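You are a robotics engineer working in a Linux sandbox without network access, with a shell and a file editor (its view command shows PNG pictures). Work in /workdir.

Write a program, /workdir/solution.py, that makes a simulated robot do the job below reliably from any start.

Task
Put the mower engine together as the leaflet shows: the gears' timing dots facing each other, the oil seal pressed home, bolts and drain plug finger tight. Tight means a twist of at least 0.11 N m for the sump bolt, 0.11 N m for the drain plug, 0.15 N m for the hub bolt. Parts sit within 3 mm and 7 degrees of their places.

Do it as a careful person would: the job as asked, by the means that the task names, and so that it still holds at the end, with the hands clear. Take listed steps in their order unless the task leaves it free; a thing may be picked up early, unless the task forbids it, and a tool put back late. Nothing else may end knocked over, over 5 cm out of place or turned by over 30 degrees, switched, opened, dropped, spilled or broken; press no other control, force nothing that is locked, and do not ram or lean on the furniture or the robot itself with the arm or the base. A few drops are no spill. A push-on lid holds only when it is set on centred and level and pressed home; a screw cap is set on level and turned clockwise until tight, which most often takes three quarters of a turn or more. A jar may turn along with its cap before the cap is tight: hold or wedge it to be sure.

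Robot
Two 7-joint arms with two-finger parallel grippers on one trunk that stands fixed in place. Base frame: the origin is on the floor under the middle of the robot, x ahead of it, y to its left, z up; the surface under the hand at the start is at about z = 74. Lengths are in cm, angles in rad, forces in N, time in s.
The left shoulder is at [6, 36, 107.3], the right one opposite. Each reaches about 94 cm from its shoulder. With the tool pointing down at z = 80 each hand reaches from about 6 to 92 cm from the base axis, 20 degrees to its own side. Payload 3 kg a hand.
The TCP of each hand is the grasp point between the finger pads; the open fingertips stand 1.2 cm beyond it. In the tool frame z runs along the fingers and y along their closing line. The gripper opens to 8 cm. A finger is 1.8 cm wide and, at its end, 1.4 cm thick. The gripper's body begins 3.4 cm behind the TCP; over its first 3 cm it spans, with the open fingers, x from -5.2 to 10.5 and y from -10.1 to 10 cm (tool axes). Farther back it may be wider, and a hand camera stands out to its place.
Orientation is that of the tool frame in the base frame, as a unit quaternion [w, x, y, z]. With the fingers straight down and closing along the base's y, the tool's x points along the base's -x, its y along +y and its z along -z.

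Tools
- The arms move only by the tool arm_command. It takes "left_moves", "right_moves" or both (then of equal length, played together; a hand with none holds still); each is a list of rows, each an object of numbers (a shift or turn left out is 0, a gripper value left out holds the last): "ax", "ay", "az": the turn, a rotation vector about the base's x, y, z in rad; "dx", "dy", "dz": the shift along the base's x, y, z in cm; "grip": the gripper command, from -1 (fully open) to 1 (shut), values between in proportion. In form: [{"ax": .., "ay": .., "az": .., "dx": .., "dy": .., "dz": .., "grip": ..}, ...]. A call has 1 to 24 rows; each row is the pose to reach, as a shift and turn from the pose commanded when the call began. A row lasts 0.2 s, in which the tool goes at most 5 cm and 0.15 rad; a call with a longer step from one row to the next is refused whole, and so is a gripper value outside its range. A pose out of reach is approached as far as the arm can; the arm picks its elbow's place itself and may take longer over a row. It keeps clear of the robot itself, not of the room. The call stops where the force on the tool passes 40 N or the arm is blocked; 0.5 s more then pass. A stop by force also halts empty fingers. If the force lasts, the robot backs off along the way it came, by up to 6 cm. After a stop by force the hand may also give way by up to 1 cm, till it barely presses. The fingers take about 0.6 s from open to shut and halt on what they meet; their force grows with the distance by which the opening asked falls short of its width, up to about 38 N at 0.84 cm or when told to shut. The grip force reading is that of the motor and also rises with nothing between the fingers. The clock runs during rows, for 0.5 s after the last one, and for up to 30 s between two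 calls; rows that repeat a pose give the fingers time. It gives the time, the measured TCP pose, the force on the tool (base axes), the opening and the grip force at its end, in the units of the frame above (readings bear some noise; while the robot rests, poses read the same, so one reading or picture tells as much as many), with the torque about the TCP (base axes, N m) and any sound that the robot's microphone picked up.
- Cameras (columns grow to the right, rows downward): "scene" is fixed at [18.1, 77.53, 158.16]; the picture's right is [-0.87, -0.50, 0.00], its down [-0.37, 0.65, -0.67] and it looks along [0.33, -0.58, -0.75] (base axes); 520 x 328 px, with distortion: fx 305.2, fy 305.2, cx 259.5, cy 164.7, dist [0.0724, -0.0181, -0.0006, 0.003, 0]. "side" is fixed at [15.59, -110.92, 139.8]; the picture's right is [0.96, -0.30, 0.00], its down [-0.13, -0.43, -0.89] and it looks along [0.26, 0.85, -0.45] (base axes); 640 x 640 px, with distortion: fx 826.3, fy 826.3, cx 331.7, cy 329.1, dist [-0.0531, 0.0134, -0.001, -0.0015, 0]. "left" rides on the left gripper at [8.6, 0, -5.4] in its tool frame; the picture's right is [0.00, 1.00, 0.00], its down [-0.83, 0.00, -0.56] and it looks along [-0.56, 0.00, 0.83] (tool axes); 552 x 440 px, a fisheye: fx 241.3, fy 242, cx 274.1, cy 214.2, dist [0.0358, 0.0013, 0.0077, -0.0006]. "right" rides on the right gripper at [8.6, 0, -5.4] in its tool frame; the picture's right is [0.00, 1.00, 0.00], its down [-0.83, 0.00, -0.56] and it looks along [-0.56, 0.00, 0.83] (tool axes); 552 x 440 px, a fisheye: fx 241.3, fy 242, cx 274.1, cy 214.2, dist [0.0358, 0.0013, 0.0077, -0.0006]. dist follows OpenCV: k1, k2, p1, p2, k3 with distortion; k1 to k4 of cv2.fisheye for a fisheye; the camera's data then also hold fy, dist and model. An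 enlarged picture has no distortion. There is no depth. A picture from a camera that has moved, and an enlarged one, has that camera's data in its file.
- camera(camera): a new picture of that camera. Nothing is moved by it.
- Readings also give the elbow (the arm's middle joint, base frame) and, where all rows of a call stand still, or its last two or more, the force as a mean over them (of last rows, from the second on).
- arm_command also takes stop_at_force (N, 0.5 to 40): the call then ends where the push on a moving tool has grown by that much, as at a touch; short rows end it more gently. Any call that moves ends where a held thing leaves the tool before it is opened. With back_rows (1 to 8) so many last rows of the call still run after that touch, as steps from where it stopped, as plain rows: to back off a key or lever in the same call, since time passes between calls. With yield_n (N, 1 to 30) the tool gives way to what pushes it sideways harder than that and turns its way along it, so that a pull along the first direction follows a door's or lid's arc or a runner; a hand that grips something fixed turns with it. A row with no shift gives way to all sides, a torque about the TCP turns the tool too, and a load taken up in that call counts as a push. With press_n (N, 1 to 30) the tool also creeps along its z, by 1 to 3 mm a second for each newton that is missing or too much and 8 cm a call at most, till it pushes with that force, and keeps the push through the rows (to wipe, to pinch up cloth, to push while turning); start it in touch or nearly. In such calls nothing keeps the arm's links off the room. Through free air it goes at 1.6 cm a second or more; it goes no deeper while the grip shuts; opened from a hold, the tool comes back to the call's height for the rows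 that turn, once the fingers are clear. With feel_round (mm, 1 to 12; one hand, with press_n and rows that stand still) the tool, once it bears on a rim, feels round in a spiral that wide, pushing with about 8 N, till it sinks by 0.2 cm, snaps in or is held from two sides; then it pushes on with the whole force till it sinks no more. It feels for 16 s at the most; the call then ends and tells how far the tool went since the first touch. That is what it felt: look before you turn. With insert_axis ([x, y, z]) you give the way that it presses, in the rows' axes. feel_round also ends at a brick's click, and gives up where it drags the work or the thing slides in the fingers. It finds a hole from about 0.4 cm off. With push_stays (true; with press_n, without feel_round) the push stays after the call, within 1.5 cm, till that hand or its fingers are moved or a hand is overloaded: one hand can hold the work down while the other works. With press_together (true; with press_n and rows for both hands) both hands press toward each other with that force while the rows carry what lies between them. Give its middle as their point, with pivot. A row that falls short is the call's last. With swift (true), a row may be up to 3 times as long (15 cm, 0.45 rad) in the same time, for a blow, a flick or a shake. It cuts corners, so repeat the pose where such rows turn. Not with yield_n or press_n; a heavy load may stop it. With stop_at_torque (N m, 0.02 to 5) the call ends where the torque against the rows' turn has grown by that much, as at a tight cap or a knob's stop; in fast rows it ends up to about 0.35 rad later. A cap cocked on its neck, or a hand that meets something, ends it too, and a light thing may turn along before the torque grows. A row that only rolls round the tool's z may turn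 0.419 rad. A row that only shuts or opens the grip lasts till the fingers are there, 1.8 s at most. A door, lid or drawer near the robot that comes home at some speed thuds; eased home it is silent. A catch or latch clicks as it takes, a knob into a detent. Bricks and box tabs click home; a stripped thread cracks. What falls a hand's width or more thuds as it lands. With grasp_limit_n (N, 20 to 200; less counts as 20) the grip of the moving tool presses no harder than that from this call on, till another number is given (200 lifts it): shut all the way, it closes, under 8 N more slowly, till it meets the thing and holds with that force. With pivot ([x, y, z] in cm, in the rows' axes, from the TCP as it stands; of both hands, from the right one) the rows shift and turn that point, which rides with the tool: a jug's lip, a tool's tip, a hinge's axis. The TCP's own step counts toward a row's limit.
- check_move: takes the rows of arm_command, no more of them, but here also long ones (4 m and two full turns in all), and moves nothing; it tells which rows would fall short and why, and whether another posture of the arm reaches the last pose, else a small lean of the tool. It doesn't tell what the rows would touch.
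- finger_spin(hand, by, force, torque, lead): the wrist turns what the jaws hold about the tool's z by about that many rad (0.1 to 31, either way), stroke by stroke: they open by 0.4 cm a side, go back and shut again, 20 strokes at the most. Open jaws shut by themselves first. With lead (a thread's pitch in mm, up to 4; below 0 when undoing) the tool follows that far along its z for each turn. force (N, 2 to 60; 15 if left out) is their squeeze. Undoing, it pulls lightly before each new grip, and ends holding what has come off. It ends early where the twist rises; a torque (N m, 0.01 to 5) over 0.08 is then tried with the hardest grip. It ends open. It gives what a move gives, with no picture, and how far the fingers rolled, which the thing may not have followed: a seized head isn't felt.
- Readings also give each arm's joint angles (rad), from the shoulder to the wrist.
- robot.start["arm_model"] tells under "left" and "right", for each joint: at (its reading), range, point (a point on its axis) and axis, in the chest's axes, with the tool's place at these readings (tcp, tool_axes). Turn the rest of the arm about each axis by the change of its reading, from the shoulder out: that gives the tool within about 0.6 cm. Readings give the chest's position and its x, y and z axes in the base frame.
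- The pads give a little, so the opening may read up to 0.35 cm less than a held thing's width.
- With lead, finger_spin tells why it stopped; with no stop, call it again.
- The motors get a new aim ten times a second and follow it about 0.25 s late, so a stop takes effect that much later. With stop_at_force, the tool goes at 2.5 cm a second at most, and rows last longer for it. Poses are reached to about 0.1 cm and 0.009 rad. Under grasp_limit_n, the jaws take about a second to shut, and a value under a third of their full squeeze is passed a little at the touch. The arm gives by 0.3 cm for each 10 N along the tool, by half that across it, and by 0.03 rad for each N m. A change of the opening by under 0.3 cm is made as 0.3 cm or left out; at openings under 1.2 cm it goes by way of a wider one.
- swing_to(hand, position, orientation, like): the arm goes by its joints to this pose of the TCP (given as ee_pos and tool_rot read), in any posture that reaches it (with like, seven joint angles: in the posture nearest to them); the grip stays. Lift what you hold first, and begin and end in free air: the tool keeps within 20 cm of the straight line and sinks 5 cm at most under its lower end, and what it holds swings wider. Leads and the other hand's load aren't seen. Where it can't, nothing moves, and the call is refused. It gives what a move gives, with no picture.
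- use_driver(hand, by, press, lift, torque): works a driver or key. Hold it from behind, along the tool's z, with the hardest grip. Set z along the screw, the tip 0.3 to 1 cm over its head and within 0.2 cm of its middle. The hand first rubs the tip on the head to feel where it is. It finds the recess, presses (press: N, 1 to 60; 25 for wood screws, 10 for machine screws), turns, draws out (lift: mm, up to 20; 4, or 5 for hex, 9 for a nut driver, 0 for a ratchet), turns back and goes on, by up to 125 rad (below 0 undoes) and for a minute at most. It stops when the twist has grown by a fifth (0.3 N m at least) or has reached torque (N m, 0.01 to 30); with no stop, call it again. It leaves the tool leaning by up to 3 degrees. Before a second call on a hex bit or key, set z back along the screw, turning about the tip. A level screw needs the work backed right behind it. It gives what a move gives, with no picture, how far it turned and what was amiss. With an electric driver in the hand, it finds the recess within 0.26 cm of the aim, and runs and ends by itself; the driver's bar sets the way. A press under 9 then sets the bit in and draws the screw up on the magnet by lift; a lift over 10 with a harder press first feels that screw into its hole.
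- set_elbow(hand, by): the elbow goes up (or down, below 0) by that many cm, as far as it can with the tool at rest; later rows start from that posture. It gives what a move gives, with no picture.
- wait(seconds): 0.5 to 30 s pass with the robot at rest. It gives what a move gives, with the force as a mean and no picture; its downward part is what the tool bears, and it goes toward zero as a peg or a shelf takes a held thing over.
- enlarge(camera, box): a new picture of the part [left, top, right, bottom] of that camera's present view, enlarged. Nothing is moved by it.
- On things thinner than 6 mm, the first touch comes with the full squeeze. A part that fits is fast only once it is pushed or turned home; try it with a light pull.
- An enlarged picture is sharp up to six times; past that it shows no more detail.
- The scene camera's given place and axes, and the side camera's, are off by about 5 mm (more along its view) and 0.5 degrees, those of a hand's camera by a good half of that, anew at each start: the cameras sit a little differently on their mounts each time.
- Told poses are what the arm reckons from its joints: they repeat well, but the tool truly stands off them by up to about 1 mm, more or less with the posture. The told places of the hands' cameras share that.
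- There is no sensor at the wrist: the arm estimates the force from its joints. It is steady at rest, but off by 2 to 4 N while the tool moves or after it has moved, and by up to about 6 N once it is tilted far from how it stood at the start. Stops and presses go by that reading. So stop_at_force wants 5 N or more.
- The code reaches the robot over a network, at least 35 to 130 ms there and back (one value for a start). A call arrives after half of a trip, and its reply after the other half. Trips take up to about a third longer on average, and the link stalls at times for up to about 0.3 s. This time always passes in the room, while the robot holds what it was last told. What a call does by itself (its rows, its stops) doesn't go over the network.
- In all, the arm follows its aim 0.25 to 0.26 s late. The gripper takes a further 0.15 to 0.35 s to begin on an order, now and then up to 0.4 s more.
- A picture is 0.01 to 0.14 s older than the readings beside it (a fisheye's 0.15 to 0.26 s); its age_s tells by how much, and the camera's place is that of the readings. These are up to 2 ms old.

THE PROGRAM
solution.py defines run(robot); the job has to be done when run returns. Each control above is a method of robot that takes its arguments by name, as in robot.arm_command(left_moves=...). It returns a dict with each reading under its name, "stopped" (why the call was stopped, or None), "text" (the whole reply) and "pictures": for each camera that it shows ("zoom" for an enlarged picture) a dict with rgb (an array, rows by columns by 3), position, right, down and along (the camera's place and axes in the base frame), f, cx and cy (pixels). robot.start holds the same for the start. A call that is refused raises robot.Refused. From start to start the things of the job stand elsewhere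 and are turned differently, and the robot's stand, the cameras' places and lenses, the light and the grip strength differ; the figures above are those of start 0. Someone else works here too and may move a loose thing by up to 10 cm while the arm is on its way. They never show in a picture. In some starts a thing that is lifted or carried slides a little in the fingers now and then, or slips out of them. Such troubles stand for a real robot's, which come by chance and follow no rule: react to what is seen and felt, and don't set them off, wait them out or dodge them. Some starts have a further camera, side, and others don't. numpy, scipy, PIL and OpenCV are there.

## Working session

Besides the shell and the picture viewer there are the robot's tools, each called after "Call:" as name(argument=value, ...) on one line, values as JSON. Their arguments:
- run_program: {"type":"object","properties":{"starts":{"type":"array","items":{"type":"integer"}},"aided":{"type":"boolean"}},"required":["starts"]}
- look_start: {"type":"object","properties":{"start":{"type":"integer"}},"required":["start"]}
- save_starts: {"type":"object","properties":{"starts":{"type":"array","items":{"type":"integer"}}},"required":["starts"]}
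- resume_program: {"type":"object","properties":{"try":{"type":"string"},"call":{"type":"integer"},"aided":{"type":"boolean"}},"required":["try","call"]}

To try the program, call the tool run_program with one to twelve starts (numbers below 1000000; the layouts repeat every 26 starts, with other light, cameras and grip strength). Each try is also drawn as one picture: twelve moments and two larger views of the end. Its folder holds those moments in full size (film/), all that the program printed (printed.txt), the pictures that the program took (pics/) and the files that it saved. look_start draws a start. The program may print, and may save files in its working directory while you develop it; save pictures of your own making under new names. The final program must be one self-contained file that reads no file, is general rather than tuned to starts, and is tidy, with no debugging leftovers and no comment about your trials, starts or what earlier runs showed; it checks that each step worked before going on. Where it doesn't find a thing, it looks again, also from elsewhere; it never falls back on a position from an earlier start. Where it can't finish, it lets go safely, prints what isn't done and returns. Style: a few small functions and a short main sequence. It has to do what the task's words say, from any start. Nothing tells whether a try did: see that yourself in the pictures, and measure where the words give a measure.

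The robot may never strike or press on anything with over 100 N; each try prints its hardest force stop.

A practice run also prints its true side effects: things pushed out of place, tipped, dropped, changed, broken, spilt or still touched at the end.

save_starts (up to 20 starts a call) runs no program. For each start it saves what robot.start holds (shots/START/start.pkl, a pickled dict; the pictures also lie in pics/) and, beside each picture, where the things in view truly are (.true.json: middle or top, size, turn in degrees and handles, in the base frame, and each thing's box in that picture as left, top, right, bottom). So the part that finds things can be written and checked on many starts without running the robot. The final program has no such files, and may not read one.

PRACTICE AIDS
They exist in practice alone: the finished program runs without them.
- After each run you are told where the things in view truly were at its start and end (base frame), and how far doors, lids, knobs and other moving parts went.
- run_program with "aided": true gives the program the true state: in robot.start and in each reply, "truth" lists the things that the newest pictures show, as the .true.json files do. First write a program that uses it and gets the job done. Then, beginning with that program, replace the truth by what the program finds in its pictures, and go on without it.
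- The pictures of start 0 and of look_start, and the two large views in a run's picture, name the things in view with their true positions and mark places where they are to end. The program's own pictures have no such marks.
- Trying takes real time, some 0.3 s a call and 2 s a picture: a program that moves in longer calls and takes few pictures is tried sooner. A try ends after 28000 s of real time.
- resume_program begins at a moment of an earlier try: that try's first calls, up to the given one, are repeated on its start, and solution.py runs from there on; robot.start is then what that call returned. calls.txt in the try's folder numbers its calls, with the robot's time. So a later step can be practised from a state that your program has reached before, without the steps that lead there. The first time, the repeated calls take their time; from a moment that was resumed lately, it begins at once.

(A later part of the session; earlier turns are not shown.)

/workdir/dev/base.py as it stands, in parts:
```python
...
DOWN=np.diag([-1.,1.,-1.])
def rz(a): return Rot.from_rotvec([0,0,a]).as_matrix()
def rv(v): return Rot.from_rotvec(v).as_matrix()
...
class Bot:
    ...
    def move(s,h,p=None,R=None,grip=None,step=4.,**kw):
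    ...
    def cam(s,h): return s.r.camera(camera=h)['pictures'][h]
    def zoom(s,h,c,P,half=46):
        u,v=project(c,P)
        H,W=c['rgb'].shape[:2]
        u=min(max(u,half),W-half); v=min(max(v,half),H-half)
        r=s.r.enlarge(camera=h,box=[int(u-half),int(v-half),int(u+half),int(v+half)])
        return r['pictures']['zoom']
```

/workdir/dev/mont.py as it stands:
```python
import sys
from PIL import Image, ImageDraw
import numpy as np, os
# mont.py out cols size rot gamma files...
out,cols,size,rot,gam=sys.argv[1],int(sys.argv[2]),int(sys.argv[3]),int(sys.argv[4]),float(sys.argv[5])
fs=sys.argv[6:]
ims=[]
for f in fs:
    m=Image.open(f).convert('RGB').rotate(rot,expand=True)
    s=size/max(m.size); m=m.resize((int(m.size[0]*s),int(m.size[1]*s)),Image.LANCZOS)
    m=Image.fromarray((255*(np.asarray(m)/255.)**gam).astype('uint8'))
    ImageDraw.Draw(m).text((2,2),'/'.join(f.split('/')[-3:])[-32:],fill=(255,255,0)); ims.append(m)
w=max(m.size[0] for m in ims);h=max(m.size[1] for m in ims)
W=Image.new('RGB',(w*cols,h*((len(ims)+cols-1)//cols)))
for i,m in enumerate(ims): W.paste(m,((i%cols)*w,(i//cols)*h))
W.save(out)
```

View /tmp/m.png

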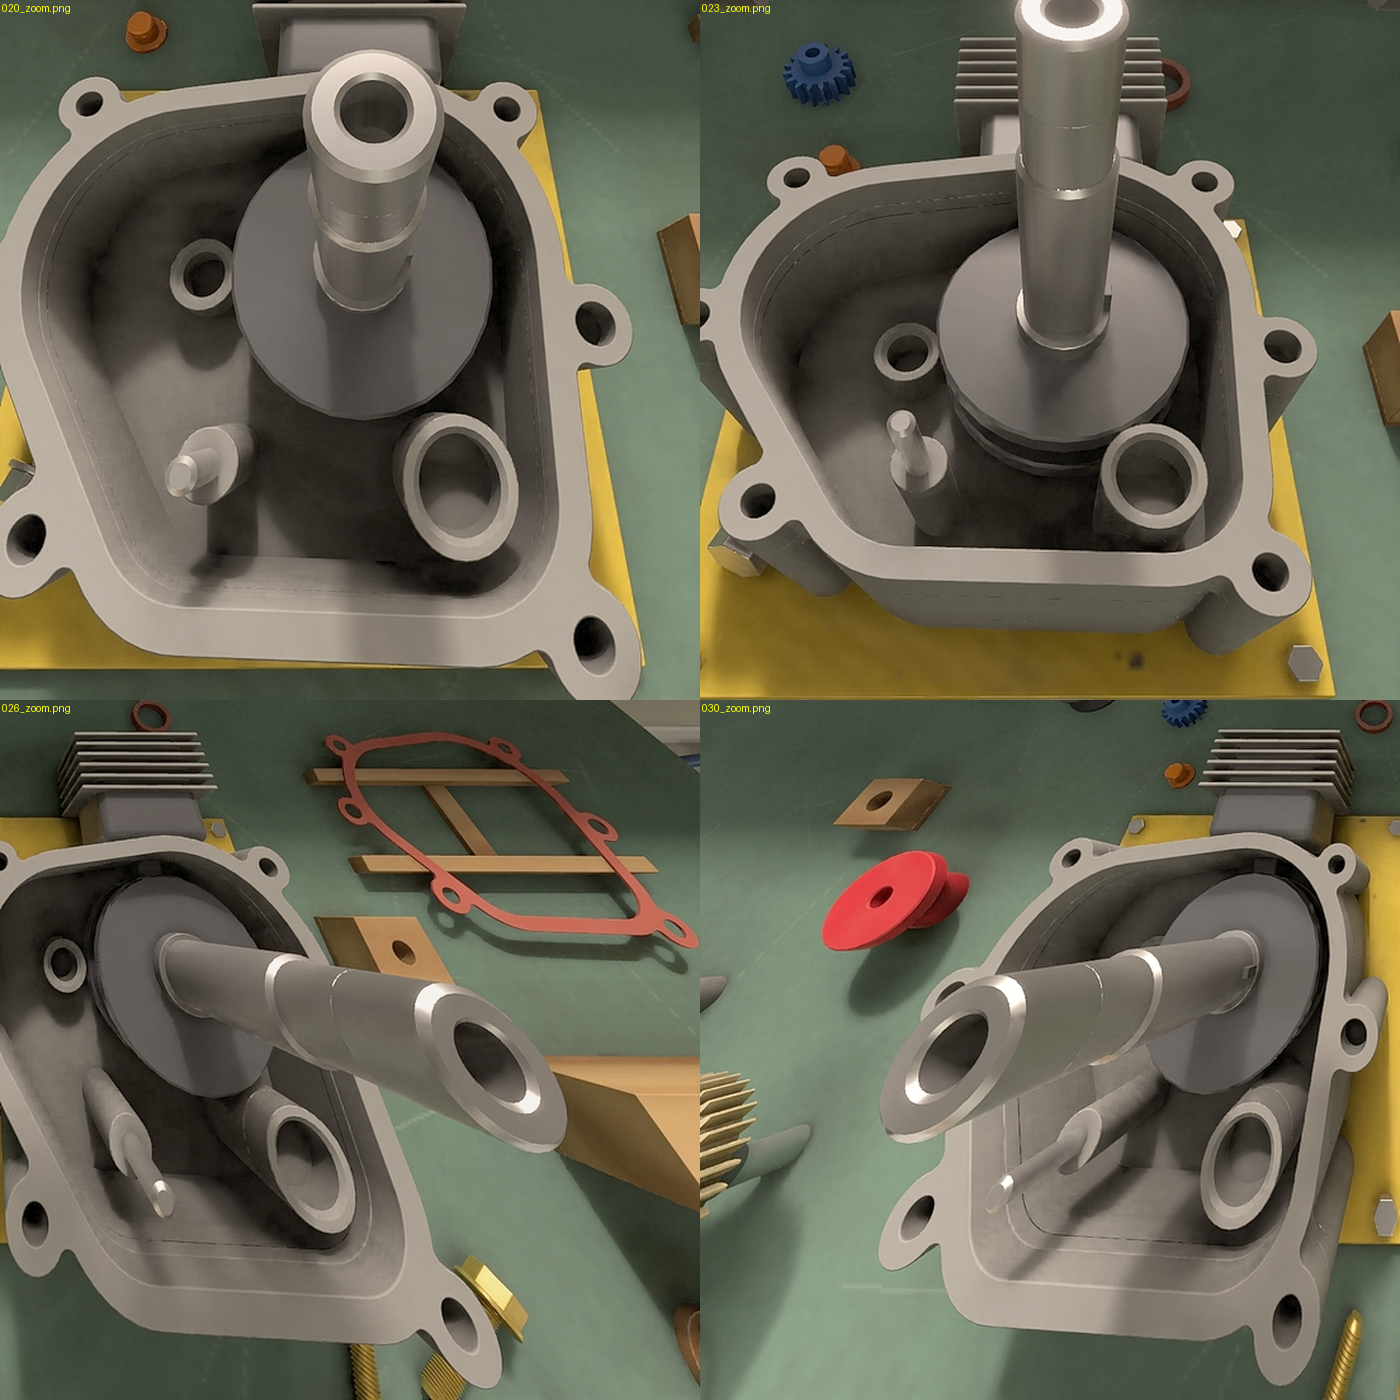

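View /tmp/m2.png

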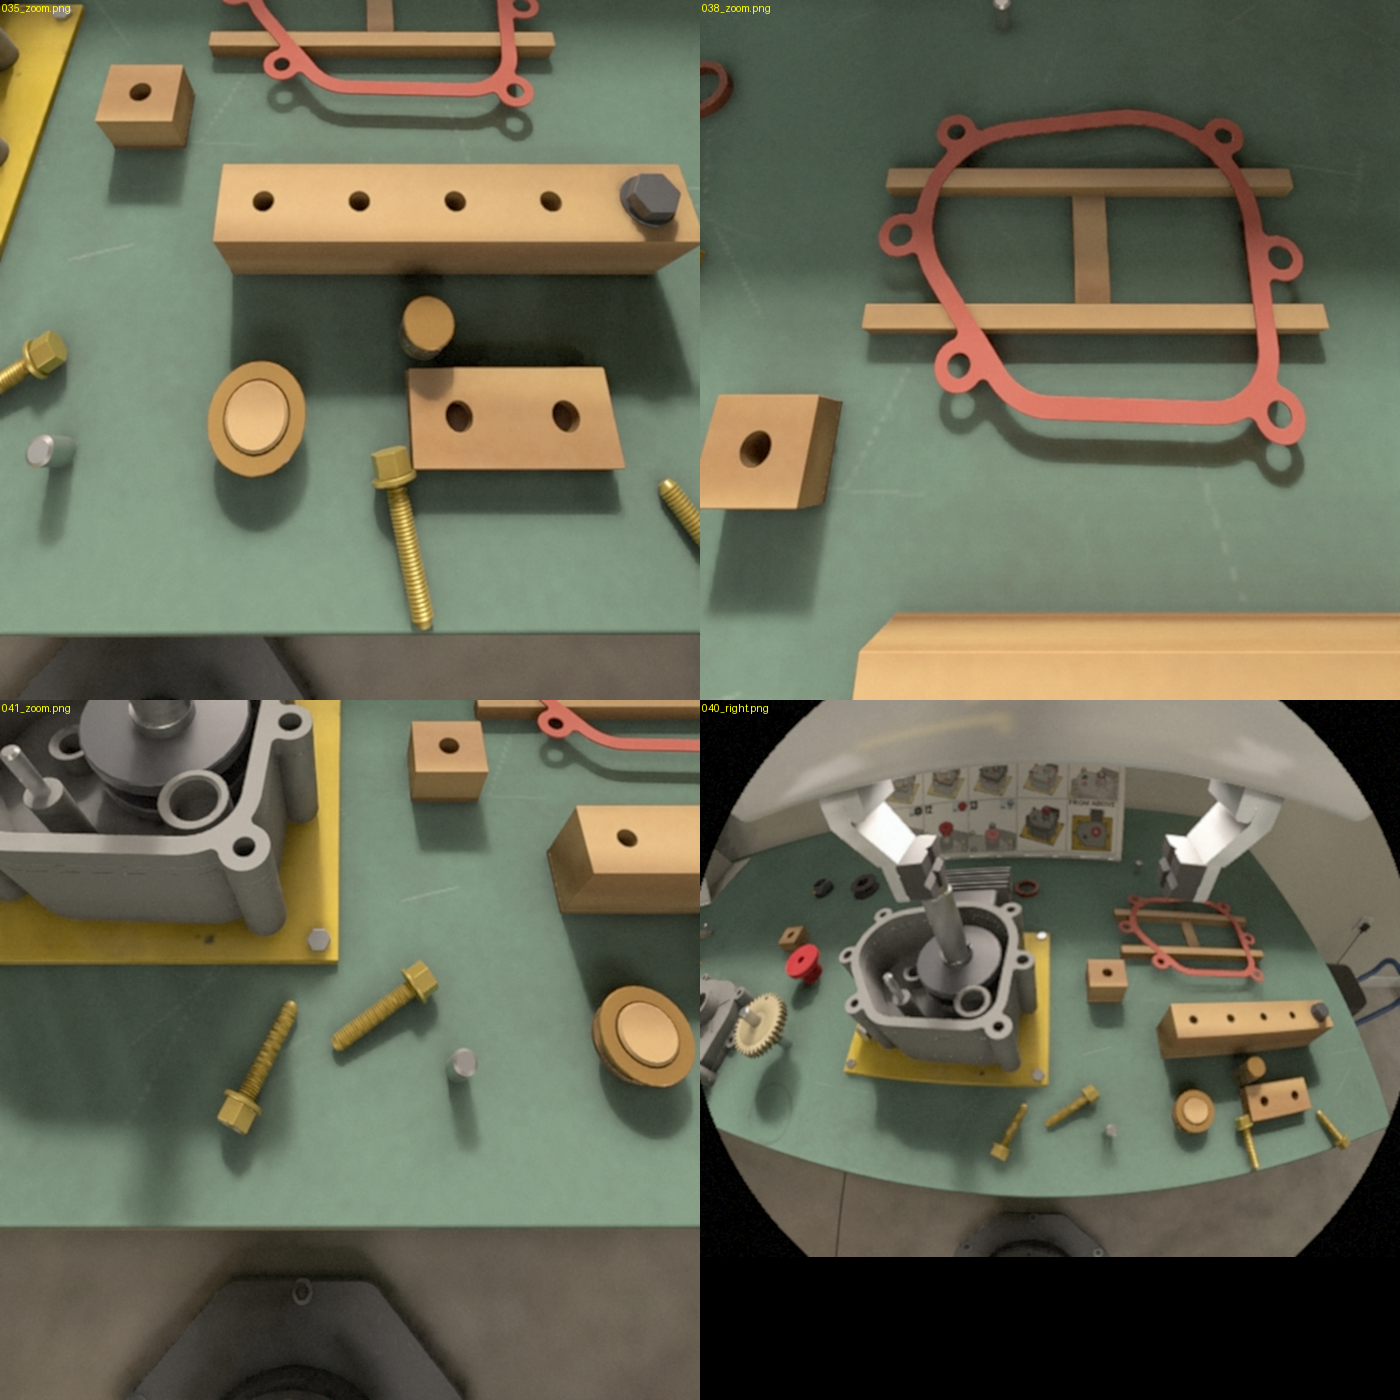

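```bash
cd /workdir; python3 - <<'EOF'
import json,glob,pickle
for s in range(13):
    T={}
    for f in glob.glob(f'shots/{s}/pics/*.true.json'):
        for t in json.load(open(f))['things']: T[(t['name'],tuple(t['centre']))]=t
    d=pickle.load(open(f'shots/{s}/start.pkl','rb'))
    print(s,list(d['pictures']),d['left_ee_pos'],d['right_ee_pos'],d['chest position'], [ (k,p['rgb'].shape,p['f']) for k,p in d['pictures'].items() if k in('left','right','scene')])
    print('   ','; '.join(f"{t['name'].split()[-1] if 'gear' not in t['name'] else t['name'][:4]} {t['centre'][0]:.0f},{t['centre'][1]:.0f},{t['centre'][2]} y{t['yaw']:.0f}"+(f" t{t['tilt']}" if t['tilt'] else '') for t in T.values()))
EOF
python3 dev/mont.py /tmp/m.png 4 480 0 0.7 $(for s in 0 1 2 3 4 5 6 7 8 9 10 11 12; do echo shots/$s/pics/000_scene.png; done)
```

```text
0 ['scene', 'right', 'left', 'side'] [61.08, 18.92, 110.09] [49.42, -19.69, 110.58] [-0.01, -0.01, 107.3] [('scene', (328, 520, 3), 305.2), ('right', (440, 552, 3), 241.3), ('left', (440, 552, 3), 241.3)]
    cran 74,35,75.1 y-44; camshaft 45,26,78.0 y4; gove 71,15,75.1 y104; spool 65,13,74.7 y79; strainer 43,-25,75.5 y-86; washer 40,-18,75.5 y-90; pin 75,-19,75.2 y-74; pin 38,-11,75.2 y82; gasket 61,-24,75.3 y-90; cover 46,45,76.6 y-100; pulley 73,25,74.9 y44; hub 56,27,75.6 y-152; seal 70,-2,74.4 y-92; bolt 36,-24,74.6 y-108 t83; bolt 35,-36,74.6 y-31 t83; bolt 41,-8,74.7 y27 t83
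1 ['scene', 'right', 'left', 'side'] [52.02, 10.07, 108.27] [39.73, -32.68, 111.72] [0.0, -0.01, 107.31] [('scene', (328, 520, 3), 424.6), ('right', (440, 552, 3), 241.3), ('left', (440, 552, 3), 241.3)]
    cran 79,27,75.1 y50; camshaft 66,35,78.0 y-52; gove 50,1,75.1 y108; spool 67,-8,74.7 y-45; strainer 74,-20,75.5 y140; washer 40,-38,75.5 y-90; pin 41,-13,75.2 y121; pin 64,-62,75.2 y97; gasket 61,-44,75.3 y-90; cover 48,19,76.6 y68; pulley 76,15,74.9 y33; hub 65,6,75.6 y88; seal 73,-14,74.4 y-114; bolt 40,-23,74.7 y-154 t83; bolt 46,-60,74.6 y-152 t83; bolt 55,-56,74.6 y-49 t83
2 ['scene', 'right', 'left', 'side'] [47.62, 25.75, 114.82] [53.34, -16.24, 112.95] [0.02, -0.0, 107.29] [('scene', (328, 520, 3), 367.2), ('right', (440, 552, 3), 241.3), ('left', (440, 552, 3), 241.3)]
    cran 77,36,75.1 y-41; camshaft 67,35,78.0 y89; gove 43,15,75.1 y91; spool 77,7,74.7 y136; strainer 62,-39,75.5 y-74; washer 44,-14,75.5 y-90; pin 42,0,75.2 y-157; pin 60,-33,75.2 y67; gasket 66,-19,75.3 y-90; cover 50,34,76.6 y-99; pulley 78,54,74.9 y-170; hub 67,26,75.6 y-176; seal 72,17,74.4 y-129; bolt 54,-5,74.6 y-175 t83; bolt 74,13,75.0 y-63 t96; bolt 50,-10,74.6 y120 t83
3 ['scene', 'right', 'left', 'side'] [54.37, 27.28, 109.56] [50.08, -15.14, 112.28] [-0.01, -0.01, 107.3] [('scene', (328, 520, 3), 368.1), ('right', (440, 552, 3), 241.3), ('left', (440, 552, 3), 241.3)]
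    cran 80,20,75.1 y-5; camshaft 75,50,78.0 y93; gove 74,22,75.1 y-147; spool 42,34,74.7 y100; strainer 56,-2,75.5 y83; washer 44,-4,75.5 y-90; pin 40,-7,75.2 y166; pin 52,-28,75.2 y109; gasket 66,-9,75.3 y-90; cover 50,54,76.6 y-91; pulley 87,59,74.9 y107; hub 61,34,75.6 y-29; seal 45,-21,74.4 y-169; bolt 53,5,74.6 y-51 t83; bolt 43,17,74.6 y-154 t83; bolt 48,7,74.7 y119 t83
4 ['scene', 'right', 'left', 'side'] [40.57, 6.08, 109.71] [57.98, -36.53, 107.58] [0.0, -0.01, 107.3] [('scene', (328, 520, 3), 433.1), ('right', (440, 552, 3), 241.3), ('left', (440, 552, 3), 241.3)]
    cran 52,45,75.1 y78; camshaft 73,33,78.0 y-28; gove 33,18,75.1 y79; spool 40,9,74.7 y-10; strainer 29,-18,75.5 y60; washer 30,-28,75.5 y-90; pin 34,-19,75.2 y170; pin 37,-16,75.8 y-116; gasket 51,-34,75.3 y-90; cover 34,32,76.6 y-8; pulley 65,20,74.9 y157; hub 30,2,75.6 y-145; seal 59,-21,74.4 y91; bolt 34,-24,74.6 y-105 t83; bolt 33,-46,74.6 y-157 t83; bolt 53,-17,74.6 y108 t83
5 ['scene', 'right', 'left', 'side'] [59.22, 30.87, 109.34] [66.94, -14.21, 106.15] [0.0, 0.01, 107.31] [('scene', (328, 520, 3), 363.3), ('right', (440, 552, 3), 241.3), ('left', (440, 552, 3), 241.3)]
    cran 34,24,75.1 y-130; camshaft 80,57,78.0 y-166; gove 62,29,75.1 y36; spool 61,21,74.7 y114; strainer 39,2,75.5 y130; washer 34,-4,75.5 y-90; pin 34,4,75.2 y-98; pin 30,-7,75.2 y-27; gasket 56,-9,75.3 y-90; cover 43,46,76.6 y-86; pulley 60,43,74.9 y36; hub 69,40,75.6 y82; seal 69,12,74.4 y-170; bolt 68,9,74.7 y-70 t84; bolt 60,7,74.6 y-151 t83; bolt 37,-26,74.7 y115 t83
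6 ['scene', 'right', 'left', 'side'] [55.02, 12.6, 112.38] [53.41, -31.29, 107.19] [-0.01, -0.0, 107.3] [('scene', (328, 520, 3), 314.2), ('right', (440, 552, 3), 241.3), ('left', (440, 552, 3), 241.3)]
    cran 94,34,75.1 y-169; camshaft 72,7,78.0 y161; gove 55,-10,75.1 y-61; spool 86,40,74.7 y-158; strainer 82,-18,75.5 y106; washer 54,-28,75.5 y-90; pin 54,1,75.2 y-65; pin 66,-42,75.2 y8; gasket 76,-34,75.3 y-90; cover 58,31,76.6 y-125; pulley 90,23,74.9 y144; hub 79,32,75.6 y159; seal 75,-46,74.4 y-57; bolt 67,-51,74.6 y-126 t83; bolt 58,-40,74.6 y-178 t83; bolt 53,-15,74.6 y74 t83
7 ['scene', 'right', 'left', 'side'] [41.84, 57.85, 107.87] [55.53, -37.6, 111.32] [-0.01, -0.0, 107.3] [('scene', (328, 520, 3), 284.0), ('right', (440, 552, 3), 241.3), ('left', (440, 552, 3), 241.3)]
    cran 69,43,75.1 y-166; camshaft 70,8,78.0 y116; gove 53,5,75.1 y-78; spool 82,2,74.7 y71; strainer 50,-53,75.5 y59; washer 54,-28,75.5 y-90; pin 68,-14,75.8 y-24; pin 54,-21,75.2 y-16; gasket 76,-34,75.3 y-90; cover 64,26,76.6 y86; pulley 91,28,74.9 y114; hub 81,8,75.6 y175; seal 84,-20,74.4 y-171; bolt 54,-3,74.7 y-112 t83; bolt 86,-27,74.7 y136 t83; bolt 56,-13,74.6 y-119 t83
8 ['scene', 'right', 'left', 'side'] [59.83, 22.77, 116.22] [51.6, -29.12, 111.64] [0.02, -0.0, 107.31] [('scene', (328, 520, 3), 331.7), ('right', (440, 552, 3), 241.3), ('left', (440, 552, 3), 241.3)]
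    cran 76,35,75.1 y110; camshaft 67,49,78.0 y44; gove 71,-10,75.1 y-179; spool 50,16,74.7 y139; strainer 53,-18,75.5 y-119; washer 44,-24,75.5 y-90; pin 43,8,75.2 y-79; pin 45,-42,75.2 y-15; gasket 66,-29,75.3 y-90; cover 50,30,76.6 y-81; pulley 74,14,74.9 y-166; hub 65,19,75.6 y38; seal 73,2,74.4 y-101; bolt 59,-45,74.6 y-18 t83; bolt 52,-44,74.6 y-99 t83; bolt 42,-13,74.6 y-170 t83
9 ['scene', 'right', 'left', 'side'] [54.65, 26.79, 107.2] [57.06, -28.28, 116.8] [-0.01, -0.01, 107.29] [('scene', (328, 520, 3), 343.7), ('right', (440, 552, 3), 241.3), ('left', (440, 552, 3), 241.3)]
    cran 76,40,75.1 y-28; camshaft 46,12,78.0 y26; gove 88,55,75.1 y53; spool 75,10,74.7 y-174; strainer 56,-35,75.5 y-9; washer 44,-14,75.5 y-90; pin 80,-14,75.2 y-68; pin 59,-39,75.2 y-153; gasket 66,-19,75.3 y-90; cover 50,43,76.6 y111; pulley 62,26,74.9 y-58; hub 72,2,75.6 y-152; seal 70,17,74.4 y89; bolt 45,-2,74.6 y176 t83; bolt 49,-34,74.6 y174 t83; bolt 63,-31,75.2 y-91 t100
10 ['scene', 'right', 'left', 'side'] [48.37, -3.56, 112.95] [34.91, -42.75, 112.99] [0.02, -0.01, 107.31] [('scene', (328, 520, 3), 311.7), ('right', (440, 552, 3), 241.3), ('left', (440, 552, 3), 241.3)]
    cran 54,-6,75.1 y174; camshaft 63,17,78.0 y8; gove 61,1,75.1 y141; spool 45,-8,74.7 y-34; strainer 47,-50,75.5 y164; washer 44,-44,75.5 y-90; pin 50,-66,75.2 y-173; pin 46,-34,75.2 y-162; gasket 66,-49,75.3 y-90; cover 48,11,76.6 y-92; pulley 84,8,74.9 y67; hub 73,-2,75.6 y-125; seal 40,-18,74.4 y-158; bolt 41,-25,74.6 y-119 t83; bolt 51,-39,74.6 y-83 t83; bolt 70,-34,74.6 y38 t83
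11 ['scene', 'right', 'left', 'side'] [50.58, 27.29, 113.79] [53.88, -19.63, 110.45] [0.01, -0.01, 107.31] [('scene', (328, 520, 3), 303.7), ('right', (440, 552, 3), 241.3), ('left', (440, 552, 3), 241.3)]
    cran 85,34,75.1 y25; camshaft 74,22,78.0 y100; gove 69,12,75.1 y104; spool 37,15,74.7 y5; strainer 63,-8,75.5 y50; washer 40,-18,75.5 y-90; pin 44,-42,75.2 y-12; pin 59,-39,75.2 y-67; gasket 61,-24,75.3 y-90; cover 48,35,76.6 y-92; pulley 57,50,74.9 y-178; hub 69,44,75.6 y162; seal 41,10,74.4 y-117; bolt 38,-40,74.6 y-175 t83; bolt 42,12,75.0 y108 t75; bolt 43,-10,74.6 y-38 t83
12 ['scene', 'right', 'left', 'side'] [64.92, 22.05, 115.83] [54.3, -25.91, 114.11] [0.0, -0.01, 107.3] [('scene', (328, 520, 3), 360.2), ('right', (440, 552, 3), 241.3), ('left', (440, 552, 3), 241.3)]
    cran 74,18,75.1 y36; camshaft 72,34,78.4 y-140; gove 73,57,75.1 y-92; spool 74,46,74.7 y30; strainer 46,-24,75.5 y-73; washer 50,-18,75.5 y-90; pin 50,0,75.2 y122; pin 46,-20,75.2 y-107; gasket 71,-24,75.3 y-90; cover 53,26,76.6 y-108; pulley 85,43,74.9 y-53; hub 92,33,75.6 y155; seal 46,10,74.4 y-52; bolt 48,-11,74.6 y85 t83; bolt 78,-8,74.7 y-32 t83; bolt 47,-41,74.6 y-153 t83
```

View /tmp/m.png

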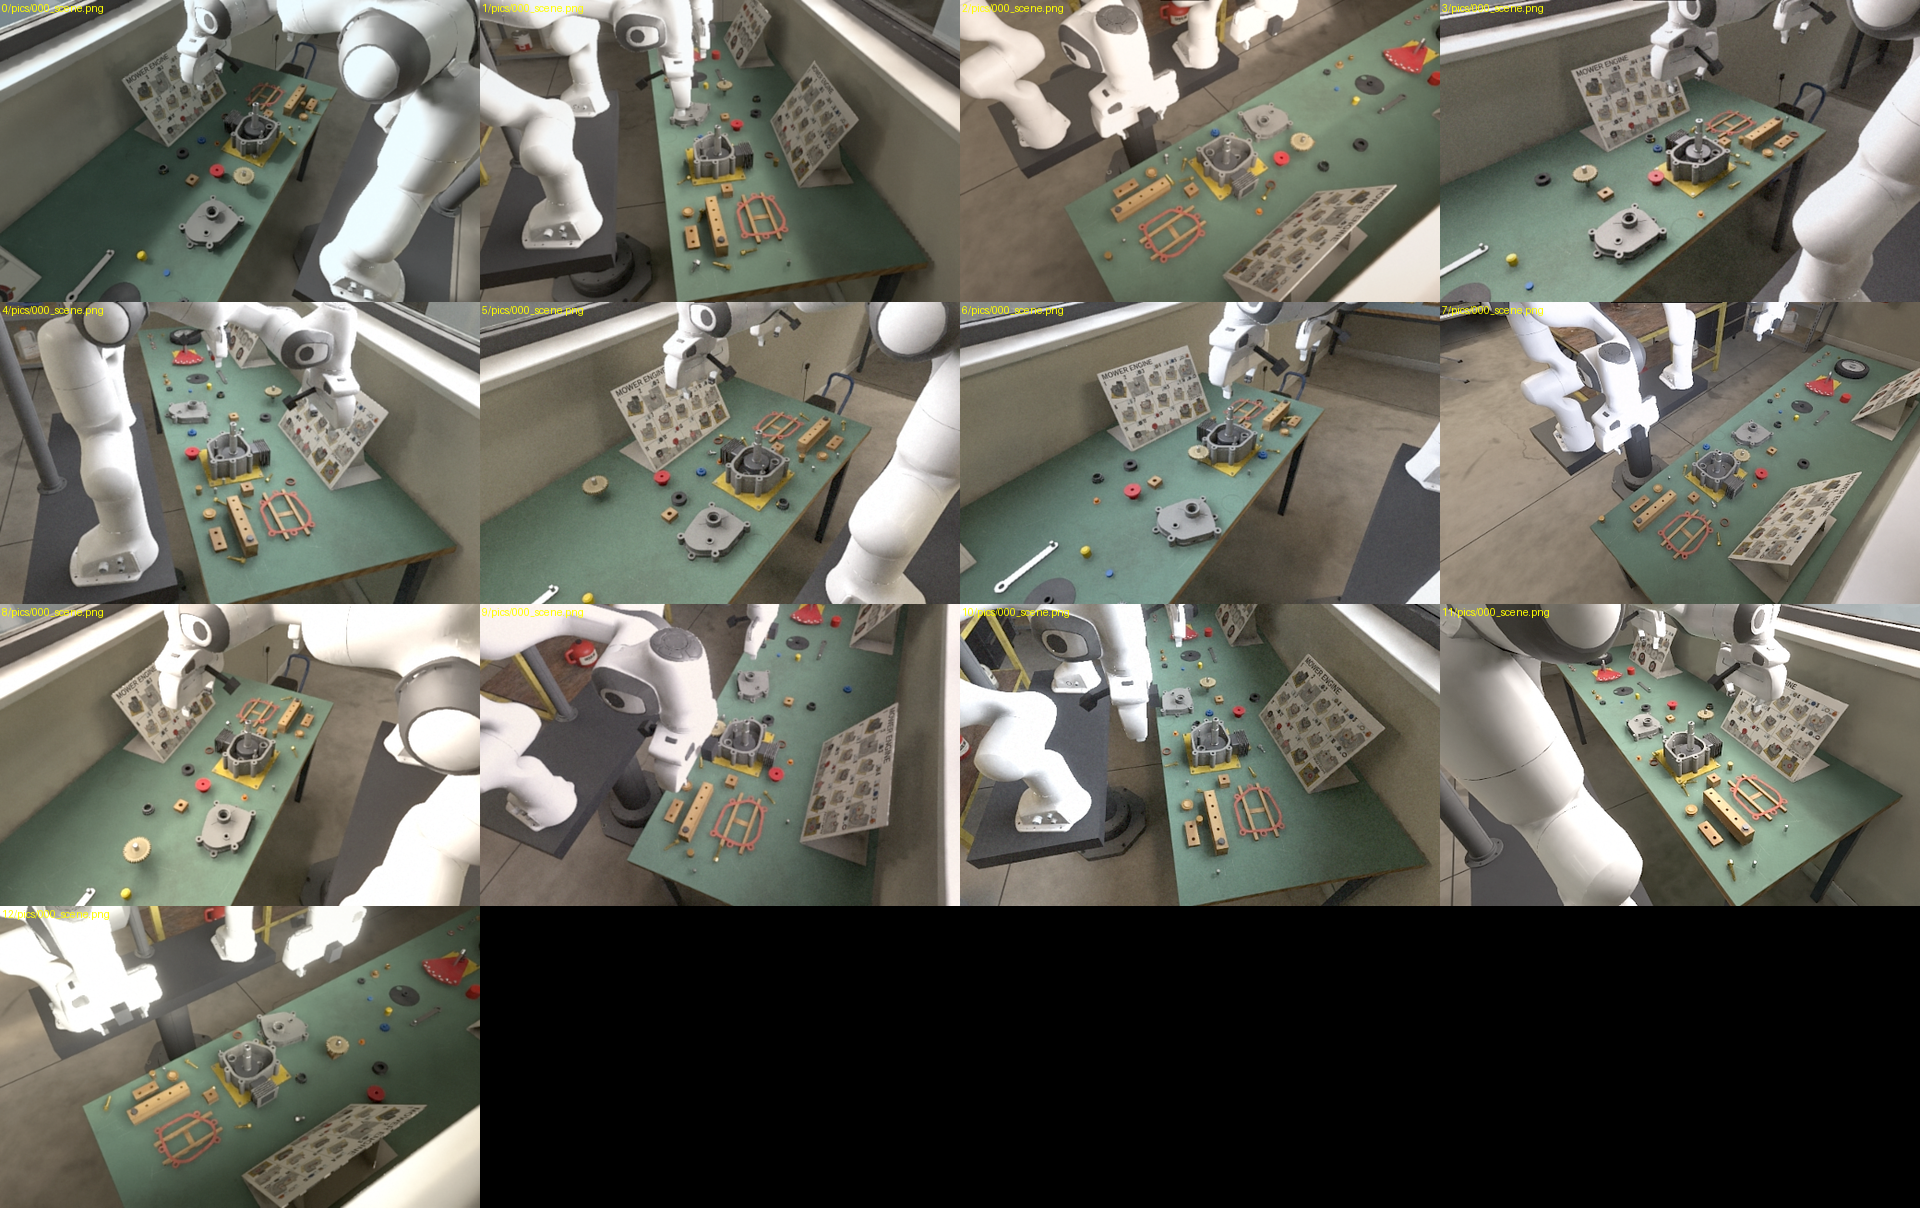

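```bash
cd /workdir; python3 - <<'EOF'
import pickle,numpy as np,sys
sys.path.insert(0,'dev')
from base import *
np.set_printoptions(precision=4,suppress=True,linewidth=160)
for s in range(13):
    d=pickle.load(open(f'shots/{s}/start.pkl','rb'))
    for h in ('left','right'):
        c=d['pictures'][h]; m=d['arm_model'][h]
        R=np.array(m['tool_axes']).T; p=np.array(m['tcp'])+[0,0,107.3]
        print(s,h[0],R.T@(c['position']-p),R.T@c['along'],R.T@c['right'],np.array(d[h+'_ee_pos'])-p,m['point'][0],c['cx'],c['cy'],c['fy'],c['dist'][0])
EOF
```

```text
0 l [ 8.7    -0.0483 -5.34  ] [-0.5626 -0.      0.8268] [-0.0004  1.     -0.0003] [ 0.    0.03 -0.01] [6.0, 36.0, 0.0] 274.1 214.2 242.0 0.0358
0 r [ 8.6627 -0.0358 -5.4257] [-0.5621 -0.0004  0.827 ] [-0.0007  1.     -0.    ] [ 0.01  0.   -0.02] [6.0, -36.0, 0.0] 274.1 214.2 242.0 0.0358
1 l [ 8.6942 -0.0675 -5.2895] [-0.5625  0.0014  0.8267] [ 0.0014  1.     -0.0006] [0.   0.01 0.  ] [6.0, 36.0, 0.0] 274.1 214.2 242.0 0.0358
1 r [ 8.6606 -0.0146 -5.3991] [-0.5626  0.0014  0.8267] [ 0.0013  1.     -0.0008] [0.   0.01 0.  ] [6.0, -36.0, 0.0] 274.1 214.2 242.0 0.0358
2 l [ 8.6542 -0.0086 -5.2631] [-0.563   0.0013  0.8265] [ 0.0002  1.     -0.0015] [0.01 0.01 0.  ] [6.0, 36.0, 0.0] 274.1 214.2 242.0 0.0358
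2 r [ 8.6662  0.003  -5.4261] [-0.5629  0.0015  0.8265] [ 0.0003  1.     -0.0016] [0.   0.01 0.02] [6.0, -36.0, 0.0] 274.1 214.2 242.0 0.0358
3 l [ 8.5332  0.0305 -5.3349] [-0.5627 -0.0005  0.8267] [-0.0002  1.      0.0005] [ 0.02 -0.02 -0.01] [6.0, 36.0, 0.0] 274.1 214.2 242.0 0.0358
3 r [ 8.573   0.0079 -5.4212] [-0.5625 -0.0004  0.8267] [0.     1.     0.0005] [-0.01 -0.01  0.01] [6.0, -36.0, 0.0] 274.1 214.2 242.0 0.0358
4 l [ 8.5216  0.0071 -5.2974] [-0.5629  0.001   0.8264] [ 0.001   1.     -0.0005] [ 0.   -0.01  0.01] [6.0, 36.0, 0.0] 274.1 214.2 242.0 0.0358
4 r [ 8.5543  0.0124 -5.4232] [-0.5631  0.0009  0.8264] [ 0.0011  1.     -0.0003] [0.01 0.04 0.  ] [6.0, -36.0, 0.0] 274.1 214.2 242.0 0.0358
5 l [ 8.5752 -0.0506 -5.3177] [-0.5625 -0.0001  0.8268] [0.0003 1.     0.0003] [0.   0.02 0.01] [6.0, 36.0, 0.0] 274.1 214.2 242.0 0.0358
5 r [ 8.6042 -0.034  -5.3995] [-0.5624 -0.0001  0.8268] [0.     1.     0.0002] [0.   0.01 0.01] [6.0, -36.0, 0.0] 274.1 214.2 242.0 0.0358
6 l [ 8.6995 -0.0057 -5.3109] [-0.5622 -0.0006  0.8271] [-0.0004  1.      0.0005] [-0.01  0.02  0.  ] [6.0, 36.0, 0.0] 274.1 214.2 242.0 0.0358
6 r [ 8.6105  0.0386 -5.4091] [-0.5624 -0.0007  0.8269] [-0.0004  1.      0.0004] [0.01 0.03 0.01] [6.0, -36.0, 0.0] 274.1 214.2 242.0 0.0358
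7 l [ 8.5511 -0.0026 -5.3383] [-0.5625 -0.0009  0.8268] [-0.0006  1.      0.0006] [-0.02  0.02  0.  ] [6.0, 36.0, 0.0] 274.1 214.2 242.0 0.0358
7 r [ 8.5582 -0.0011 -5.4372] [-0.5625 -0.0009  0.8269] [-0.0006  1.      0.0007] [-0.01  0.01  0.01] [6.0, -36.0, 0.0] 274.1 214.2 242.0 0.0358
8 l [ 8.5291  0.0131 -5.3255] [-0.5629  0.0001  0.8265] [-0.0007  1.     -0.0006] [0. 0. 0.] [6.0, 36.0, 0.0] 274.1 214.2 242.0 0.0358
8 r [ 8.5857 -0.0074 -5.4169] [-0.563   0.      0.8265] [-0.0007  1.     -0.0005] [ 0.01 -0.02  0.  ] [6.0, -36.0, 0.0] 274.1 214.2 242.0 0.0358
9 l [ 8.5211 -0.0116 -5.3283] [-0.5624  0.0007  0.8269] [ 0.      1.     -0.0008] [ 0.   -0.01  0.01] [6.0, 36.0, 0.0] 274.1 214.2 242.0 0.0358
9 r [ 8.58   -0.0117 -5.4   ] [-0.5626  0.0006  0.8267] [-0.0004  1.     -0.001 ] [-0.01 -0.02 -0.01] [6.0, -36.0, 0.0] 274.1 214.2 242.0 0.0358
10 l [ 8.6942  0.0751 -5.3397] [-0.5625  0.0019  0.8268] [ 0.0008  1.     -0.0018] [ 0.    0.03 -0.01] [6.0, 36.0, 0.0] 274.1 214.2 242.0 0.0358
10 r [ 8.6446  0.0189 -5.4087] [-0.5626  0.0017  0.8268] [ 0.0005  1.     -0.0017] [0.02 0.01 0.02] [6.0, -36.0, 0.0] 274.1 214.2 242.0 0.0358
11 l [ 8.6589  0.1071 -5.3319] [-0.5619  0.0006  0.8272] [-0.0002  1.     -0.0009] [-0.01  0.    0.01] [6.0, 36.0, 0.0] 274.1 214.2 242.0 0.0358
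11 r [ 8.5929  0.0542 -5.4056] [-0.5612  0.0005  0.8276] [-0.0002  1.     -0.0008] [ 0.   -0.01 -0.01] [6.0, -36.0, 0.0] 274.1 214.2 242.0 0.0358
12 l [ 8.5959  0.1012 -5.3131] [-0.5614 -0.0006  0.8276] [-0.0011  1.     -0.0001] [ 0.   -0.01  0.  ] [6.0, 36.0, 0.0] 274.1 214.2 242.0 0.0358
12 r [ 8.5873  0.045  -5.4143] [-0.5611 -0.0005  0.8277] [-0.0011  1.     -0.0001] [0.   0.   0.01] [6.0, -36.0, 0.0] 274.1 214.2 242.0 0.0358
```

```bash
cd /workdir; cat >> dev/base.py <<'EOF'
CAM=np.array([8.6,0,-5.4]); ALONG=np.array([-0.5625,0,0.8268])
SHOTS=[]
def rec(b,h,c,tag):
    SHOTS.append(dict(c=c,h=h,tag=tag,p=np.array(b.last[h+'_ee_pos']),q=np.array(b.last[h+'_tool_rot']),j=np.array(b.last[h+'_joint angles']),cp=b.p[h].copy(),cR=b.R[h].copy(),open=b.last[h+'_opening']))
def dump(): pickle.dump(SHOTS,open('shots.pkl','wb'))
def shot(b,h,tag,zs=()):
    c=b.cam(h); rec(b,h,c,tag+'_full')
    for i,(P,half) in enumerate(zs):
        rec(b,h,b.zoom(h,c,P,half),f'{tag}_{i}')
    return c
def ori(yaw,tilt=0,roll=0): return rz(yaw)@rv([0,tilt,0])@rv([roll,0,0])@DOWN
def aim(P,R,d,off=0.):
    a=rv([0,-off,0])@ALONG
    return np.array(P,float)-R@(d*a+CAM)
EOF
cat dev/base.py > solution.py; cat >> solution.py <<'EOF'
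def run(robot):
    b=Bot(robot)
    b.move('right',[40,-45,112])
    E=np.array([53,3,82.])
    k=0
    for yaw,tilt,d,off in [(0,0,26,.4),(0,.55,28,0),(-.8,0,26,.4),(-1.5,.3,27,.2),(-1.5,0,28,-.05),(-2.4,.2,27,.3),(-3.1,0,27,.3),(-3.1,0,28,0),(-.7,0,28,0),(.7,0,28,0),(1.2,0.2,27,.3),(0,-.3,30,0)]:
        R=ori(yaw,tilt); p=aim(E,R,d,off)
        if k in(8,): b.move('left',[58,5,105],ori(-1.5))
        b.move('left',[b.p['left'][0],b.p['left'][1],max(b.p['left'][2],100)])
        r=b.move('left',[p[0],p[1],max(p[2],100)],R); r=b.move('left',p,R)
        print(k,p.round(1),r['left_ee_pos'],r['left_joint angles'])
        shot(b,'left',f'case{k}',[(E,105),(E+[3,4,0],50),(E+[-3,4,0],50),(E+[3,-4,0],50),(E+[-3,-4,0],50)]); k+=1
    b.move('left',[55,15,104],DOWN)
    parts=dict(gov=[70.9,15.2,75.1],spool=[64.6,13.3,74.7],pulley=[73.2,25,74.9],crank=[74.5,35.2,75.1],hub=[55.9,26.7,75.6],cam=[45.2,25.7,78],cover=[46.2,45.4,77])
    for n,P in parts.items():
        big=n in('cam','cover')
        for i,(yaw,tilt,d,off) in enumerate([(0,0,17,.55),(0,-.45,22,0),(-1.57,-.45,22,0)]):
            if n in('gov','spool','hub') and i==1: yaw=-2.6
            if n=='cam' and i==2: yaw=-2.2
            if big: d+=5
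            R=ori(yaw,tilt); p=aim(P,R,d,off); p[2]=max(p[2],85)
            b.move('left',[b.p['left'][0],b.p['left'][1],100])
            b.move('left',[p[0],p[1],100],R); r=b.move('left',p,R,stop_at_force=8,step=2.5)
            print(n,i,p.round(1),r['left_ee_pos'])
            shot(b,'left',f'{n}{i}',[(P,120 if n=='cover' else 60 if big else 46)])
    b.move('left',[b.p['left'][0],b.p['left'][1],104])
    b.move('left',[55,25,110],DOWN)
    for g in (-1,0,.6,1):
        b.move('left',grip=g); b.move('left',grip=g)
        c=b.cam('left'); rec(b,'left',c,f'fing{g}_full')
        w=b.last['left_opening']; print(g,w)
        for sg in(-1,1): rec(b,'left',b.zoom('left',c,b.p['left']+[0,sg*(w/2+.5),0],50),f'fing{g}_{sg}')
    b.move('left',[50,14,112],ori(-1.57,-.6),grip=-1)
    for i,yaw in enumerate((0,.8,1.57,-.8,-1.57)):
        b.move('right',[50,-8,106],ori(yaw))
        shot(b,'left',f'other{i}',[(b.p['right'],50),(b.p['right']+[0,0,6],130)])
        print('other',i,b.last['right_ee_pos'],b.last['right_tool_rot'])
    dump()
EOF
```

```text
(no output)
```

Call:
run_program(starts=[0])

```text
start 0: the program ran to its end; ended at 302 s after 259 calls; force stops 0; side effects: none; picture: runs/005_start0/film.png
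truly, at the start (base frame, cm): crank gear middle [74.5, 35.2, 75.1], turned -44.0 degrees; camshaft middle [45.2, 25.7, 78.0], turned 4.0 degrees; governor gear middle [70.9, 15.2, 75.1], turned 104.0 degrees; governor spool middle [64.6, 13.3, 74.7], turned 79.0 degrees; oil strainer middle [42.7, -25.3, 75.5], turned -86.0 degrees; thrust washer middle [39.5, -18.5, 75.5], turned -90.0 degrees; dowel pin middle [75.2, -19.3, 75.2], turned -74.0 degrees; dowel pin middle [38.4, -10.7, 75.2], turned 82.0 degrees; sump gasket middle [61.1, -23.8, 75.3], turned -90.0 degrees; sump cover middle [46.2, 45.4, 76.6], turned -100.0 degrees; drive pulley middle [73.2, 25.0, 74.9], turned 44.0 degrees; drive hub middle [55.9, 26.7, 75.6], turned -152.0 degrees; oil seal middle [70.3, -2.4, 74.4], turned -92.0 degrees; sump bolt middle [35.9, -24.2, 74.6], turned -108.0 degrees; sump bolt middle [35.1, -35.5, 74.6], turned -31.0 degrees; sump bolt middle [40.7, -7.6, 74.7], turned 27.0 degrees
truly, at the end (base frame, cm): crank gear middle [74.5, 35.2, 75.1], turned -44.0 degrees; camshaft middle [45.2, 25.7, 78.0], turned 4.0 degrees; governor gear middle [70.9, 15.2, 75.1], turned 104.0 degrees; governor spool middle [64.6, 13.3, 74.7], turned 79.0 degrees; oil strainer middle [42.7, -25.3, 75.5], turned -86.0 degrees; thrust washer middle [39.5, -18.5, 75.5], turned -90.0 degrees; dowel pin middle [75.2, -19.3, 75.2], turned -74.0 degrees; dowel pin middle [38.4, -10.7, 75.2], turned 82.0 degrees; sump gasket middle [61.1, -23.8, 75.3], turned -90.0 degrees; sump cover middle [46.2, 45.4, 76.6], turned -100.0 degrees; drive pulley middle [73.2, 25.0, 74.9], turned 44.0 degrees; drive hub middle [55.9, 26.7, 75.6], turned -152.0 degrees; oil seal middle [70.3, -2.4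, 74.4], turned -92.0 degrees; sump bolt middle [35.9, -24.2, 74.6], turned -108.0 degrees; sump bolt middle [35.1, -35.5, 74.6], turned -31.0 degrees; sump bolt middle [40.7, -7.6, 74.7], turned 27.0 degrees
0 [39.8  3.  90.7] [39.76, 2.92, 90.73] [0.419, 0.058, 0.353, 2.485, -0.035, 0.602, 0.799]
1 [ 56.2   3.  100.9] [56.18, 2.99, 100.84] [0.307, 0.543, 0.241, 1.452, 0.152, 1.641, 0.518]
2 [43.8 12.5 90.7] [43.73, 12.41, 90.73] [0.269, -0.016, 0.29, 2.576, 0.01, 0.581, -0.25]
3 [52.6  9.2 98. ] [52.51, 9.18, 98.02] [0.302, 0.178, 0.302, 2.066, -0.318, 1.114, -0.726]
4 [ 52.6   9.  100.5] [52.55, 8.94, 100.5] [0.229, 0.049, 0.298, 2.19, -0.017, 0.901, -0.965]
5 [60.4  9.7 95.7] [60.33, 9.76, 95.65] [0.209, 0.283, 0.29, 2.037, -0.379, 0.798, -1.649]
6 [65.5  3.5 93.4] [65.44, 3.49, 93.48] [0.147, 0.571, 0.415, 1.672, -0.271, 0.949, -2.436]
7 [60.1  3.3 99.8] [60.13, 3.33, 99.78] [0.108, 0.356, 0.478, 1.833, -0.192, 0.995, -2.431]
8 [47.5  7.6 99.8] [47.53, 7.61, 99.73] [0.278, -0.044, 0.321, 2.323, 0.017, 0.857, -0.113]
9 [47.5 -1.6 99.8] [47.54, -1.61, 99.72] [0.38, 0.127, 0.363, 2.117, -0.056, 0.906, 1.473]
10 [49.4 -6.3 95.7] [49.38, -6.35, 95.69] [0.405, 0.291, 0.346, 2.039, 0.131, 0.759, 1.841]
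11 [39.4  3.  98.1] [39.33, 2.98, 98.11] [0.422, -0.19, 0.396, 2.592, -0.288, 0.534, 1.054]
gov 0 [64.  15.2 85. ] [63.98, 15.16, 85.05]
gov 1 [78.6 19.8 85. ] [77.2, 19.55, 85.01]
gov 2 [70.9 24.2 85. ] [69.54, 23.87, 85.0]
spool 0 [57.7 13.3 85. ] [56.38, 12.97, 84.97]
spool 1 [72.3 17.9 85. ] [70.93, 17.65, 84.87]
spool 2 [64.6 22.3 85. ] [63.24, 21.96, 84.96]
pulley 0 [66.3 25.  85. ] [64.99, 24.7, 84.97]
pulley 1 [64.2 25.  85. ] [62.84, 24.69, 84.88]
pulley 2 [73.2 34.  85. ] [71.86, 33.61, 84.94]
crank 0 [67.6 35.2 85. ] [66.2, 34.89, 85.01]
crank 1 [65.5 35.2 85. ] [64.19, 34.87, 84.94]
crank 2 [74.5 44.2 85. ] [73.12, 43.87, 84.99]
hub 0 [49.  26.7 85. ] [47.65, 26.34, 84.94]
hub 1 [63.6 31.3 85.5] [62.21, 31.0, 85.42]
hub 2 [55.9 35.7 85.5] [54.57, 35.32, 85.36]
cam 0 [33.7 25.7 85. ] [32.39, 25.41, 84.96]
cam 1 [31.9 25.7 90.4] [31.42, 25.28, 99.6]
cam 2 [53.  36.4 90.4] [52.53, 36.03, 99.59]
cover 0 [34.7 45.4 85. ] [34.15, 44.97, 94.22]
cover 1 [32.9 45.4 89.4] [32.51, 45.03, 99.72]
cover 2 [46.2 58.7 89.4] [45.76, 58.34, 99.72]
-1 7.99
0 4.01
0.6 1.61
1 0.0
other 0 [49.97, -8.14, 106.06] [0.0, 0.001, 1.0, 0.0]
other 1 [50.03, -8.01, 106.06] [-0.001, -0.388, 0.921, 0.001]
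other 2 [49.99, -7.96, 106.05] [0.001, 0.707, -0.707, -0.001]
other 3 [50.03, -8.0, 106.02] [0.002, 0.39, 0.921, -0.001]
other 4 [50.0, -8.06, 106.08] [-0.002, 0.706, 0.708, -0.001]
```

```bash
cd /workdir; cat > dev/vw.py <<'EOF'
import sys,pickle,numpy as np,cv2,re
def load(run):
    return {s['tag']:s for s in pickle.load(open(f'/workdir/runs/{run}/shots.pkl','rb'))}
def mont(ims,cols,size,out='/tmp/m.png',gam=.7,tags=None):
    o=[]
    for i,m in enumerate(ims):
        s=size/max(m.shape[:2]); m=cv2.resize(m,None,fx=s,fy=s,interpolation=cv2.INTER_AREA if s<1 else cv2.INTER_CUBIC)
        m=(255*(np.clip(m,0,255)/255.)**gam).astype('uint8')
        if tags: cv2.putText(m,str(tags[i]),(3,14),0,.5,(255,255,0),1)
        o.append(m)
    h=max(m.shape[0] for m in o); w=max(m.shape[1] for m in o)
    W=np.zeros((h*((len(o)+cols-1)//cols),w*cols,3),'uint8')
    for i,m in enumerate(o): W[i//cols*h:i//cols*h+m.shape[0],i%cols*w:i%cols*w+m.shape[1]]=m
    cv2.imwrite(out,W[...,::-1])
if __name__=='__main__':
    S=load(sys.argv[1]); tags=[t for t in S if re.fullmatch(sys.argv[4],t)]
    mont([S[t]['c']['rgb'] for t in tags],int(sys.argv[2]),int(sys.argv[3]),tags=tags,out=sys.argv[5] if len(sys.argv)>5 else '/tmp/m.png')
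EOF
python3 dev/vw.py 005_start0 6 300 '(gov|spool|pulley|crank|hub|cam)\d_0'; python3 dev/vw.py 005_start0 3 500 '(cover\d_0|fing-1_.?1|fing0.6_1|other[012]_0)' /tmp/m2.png
```

```text
(no output)
```

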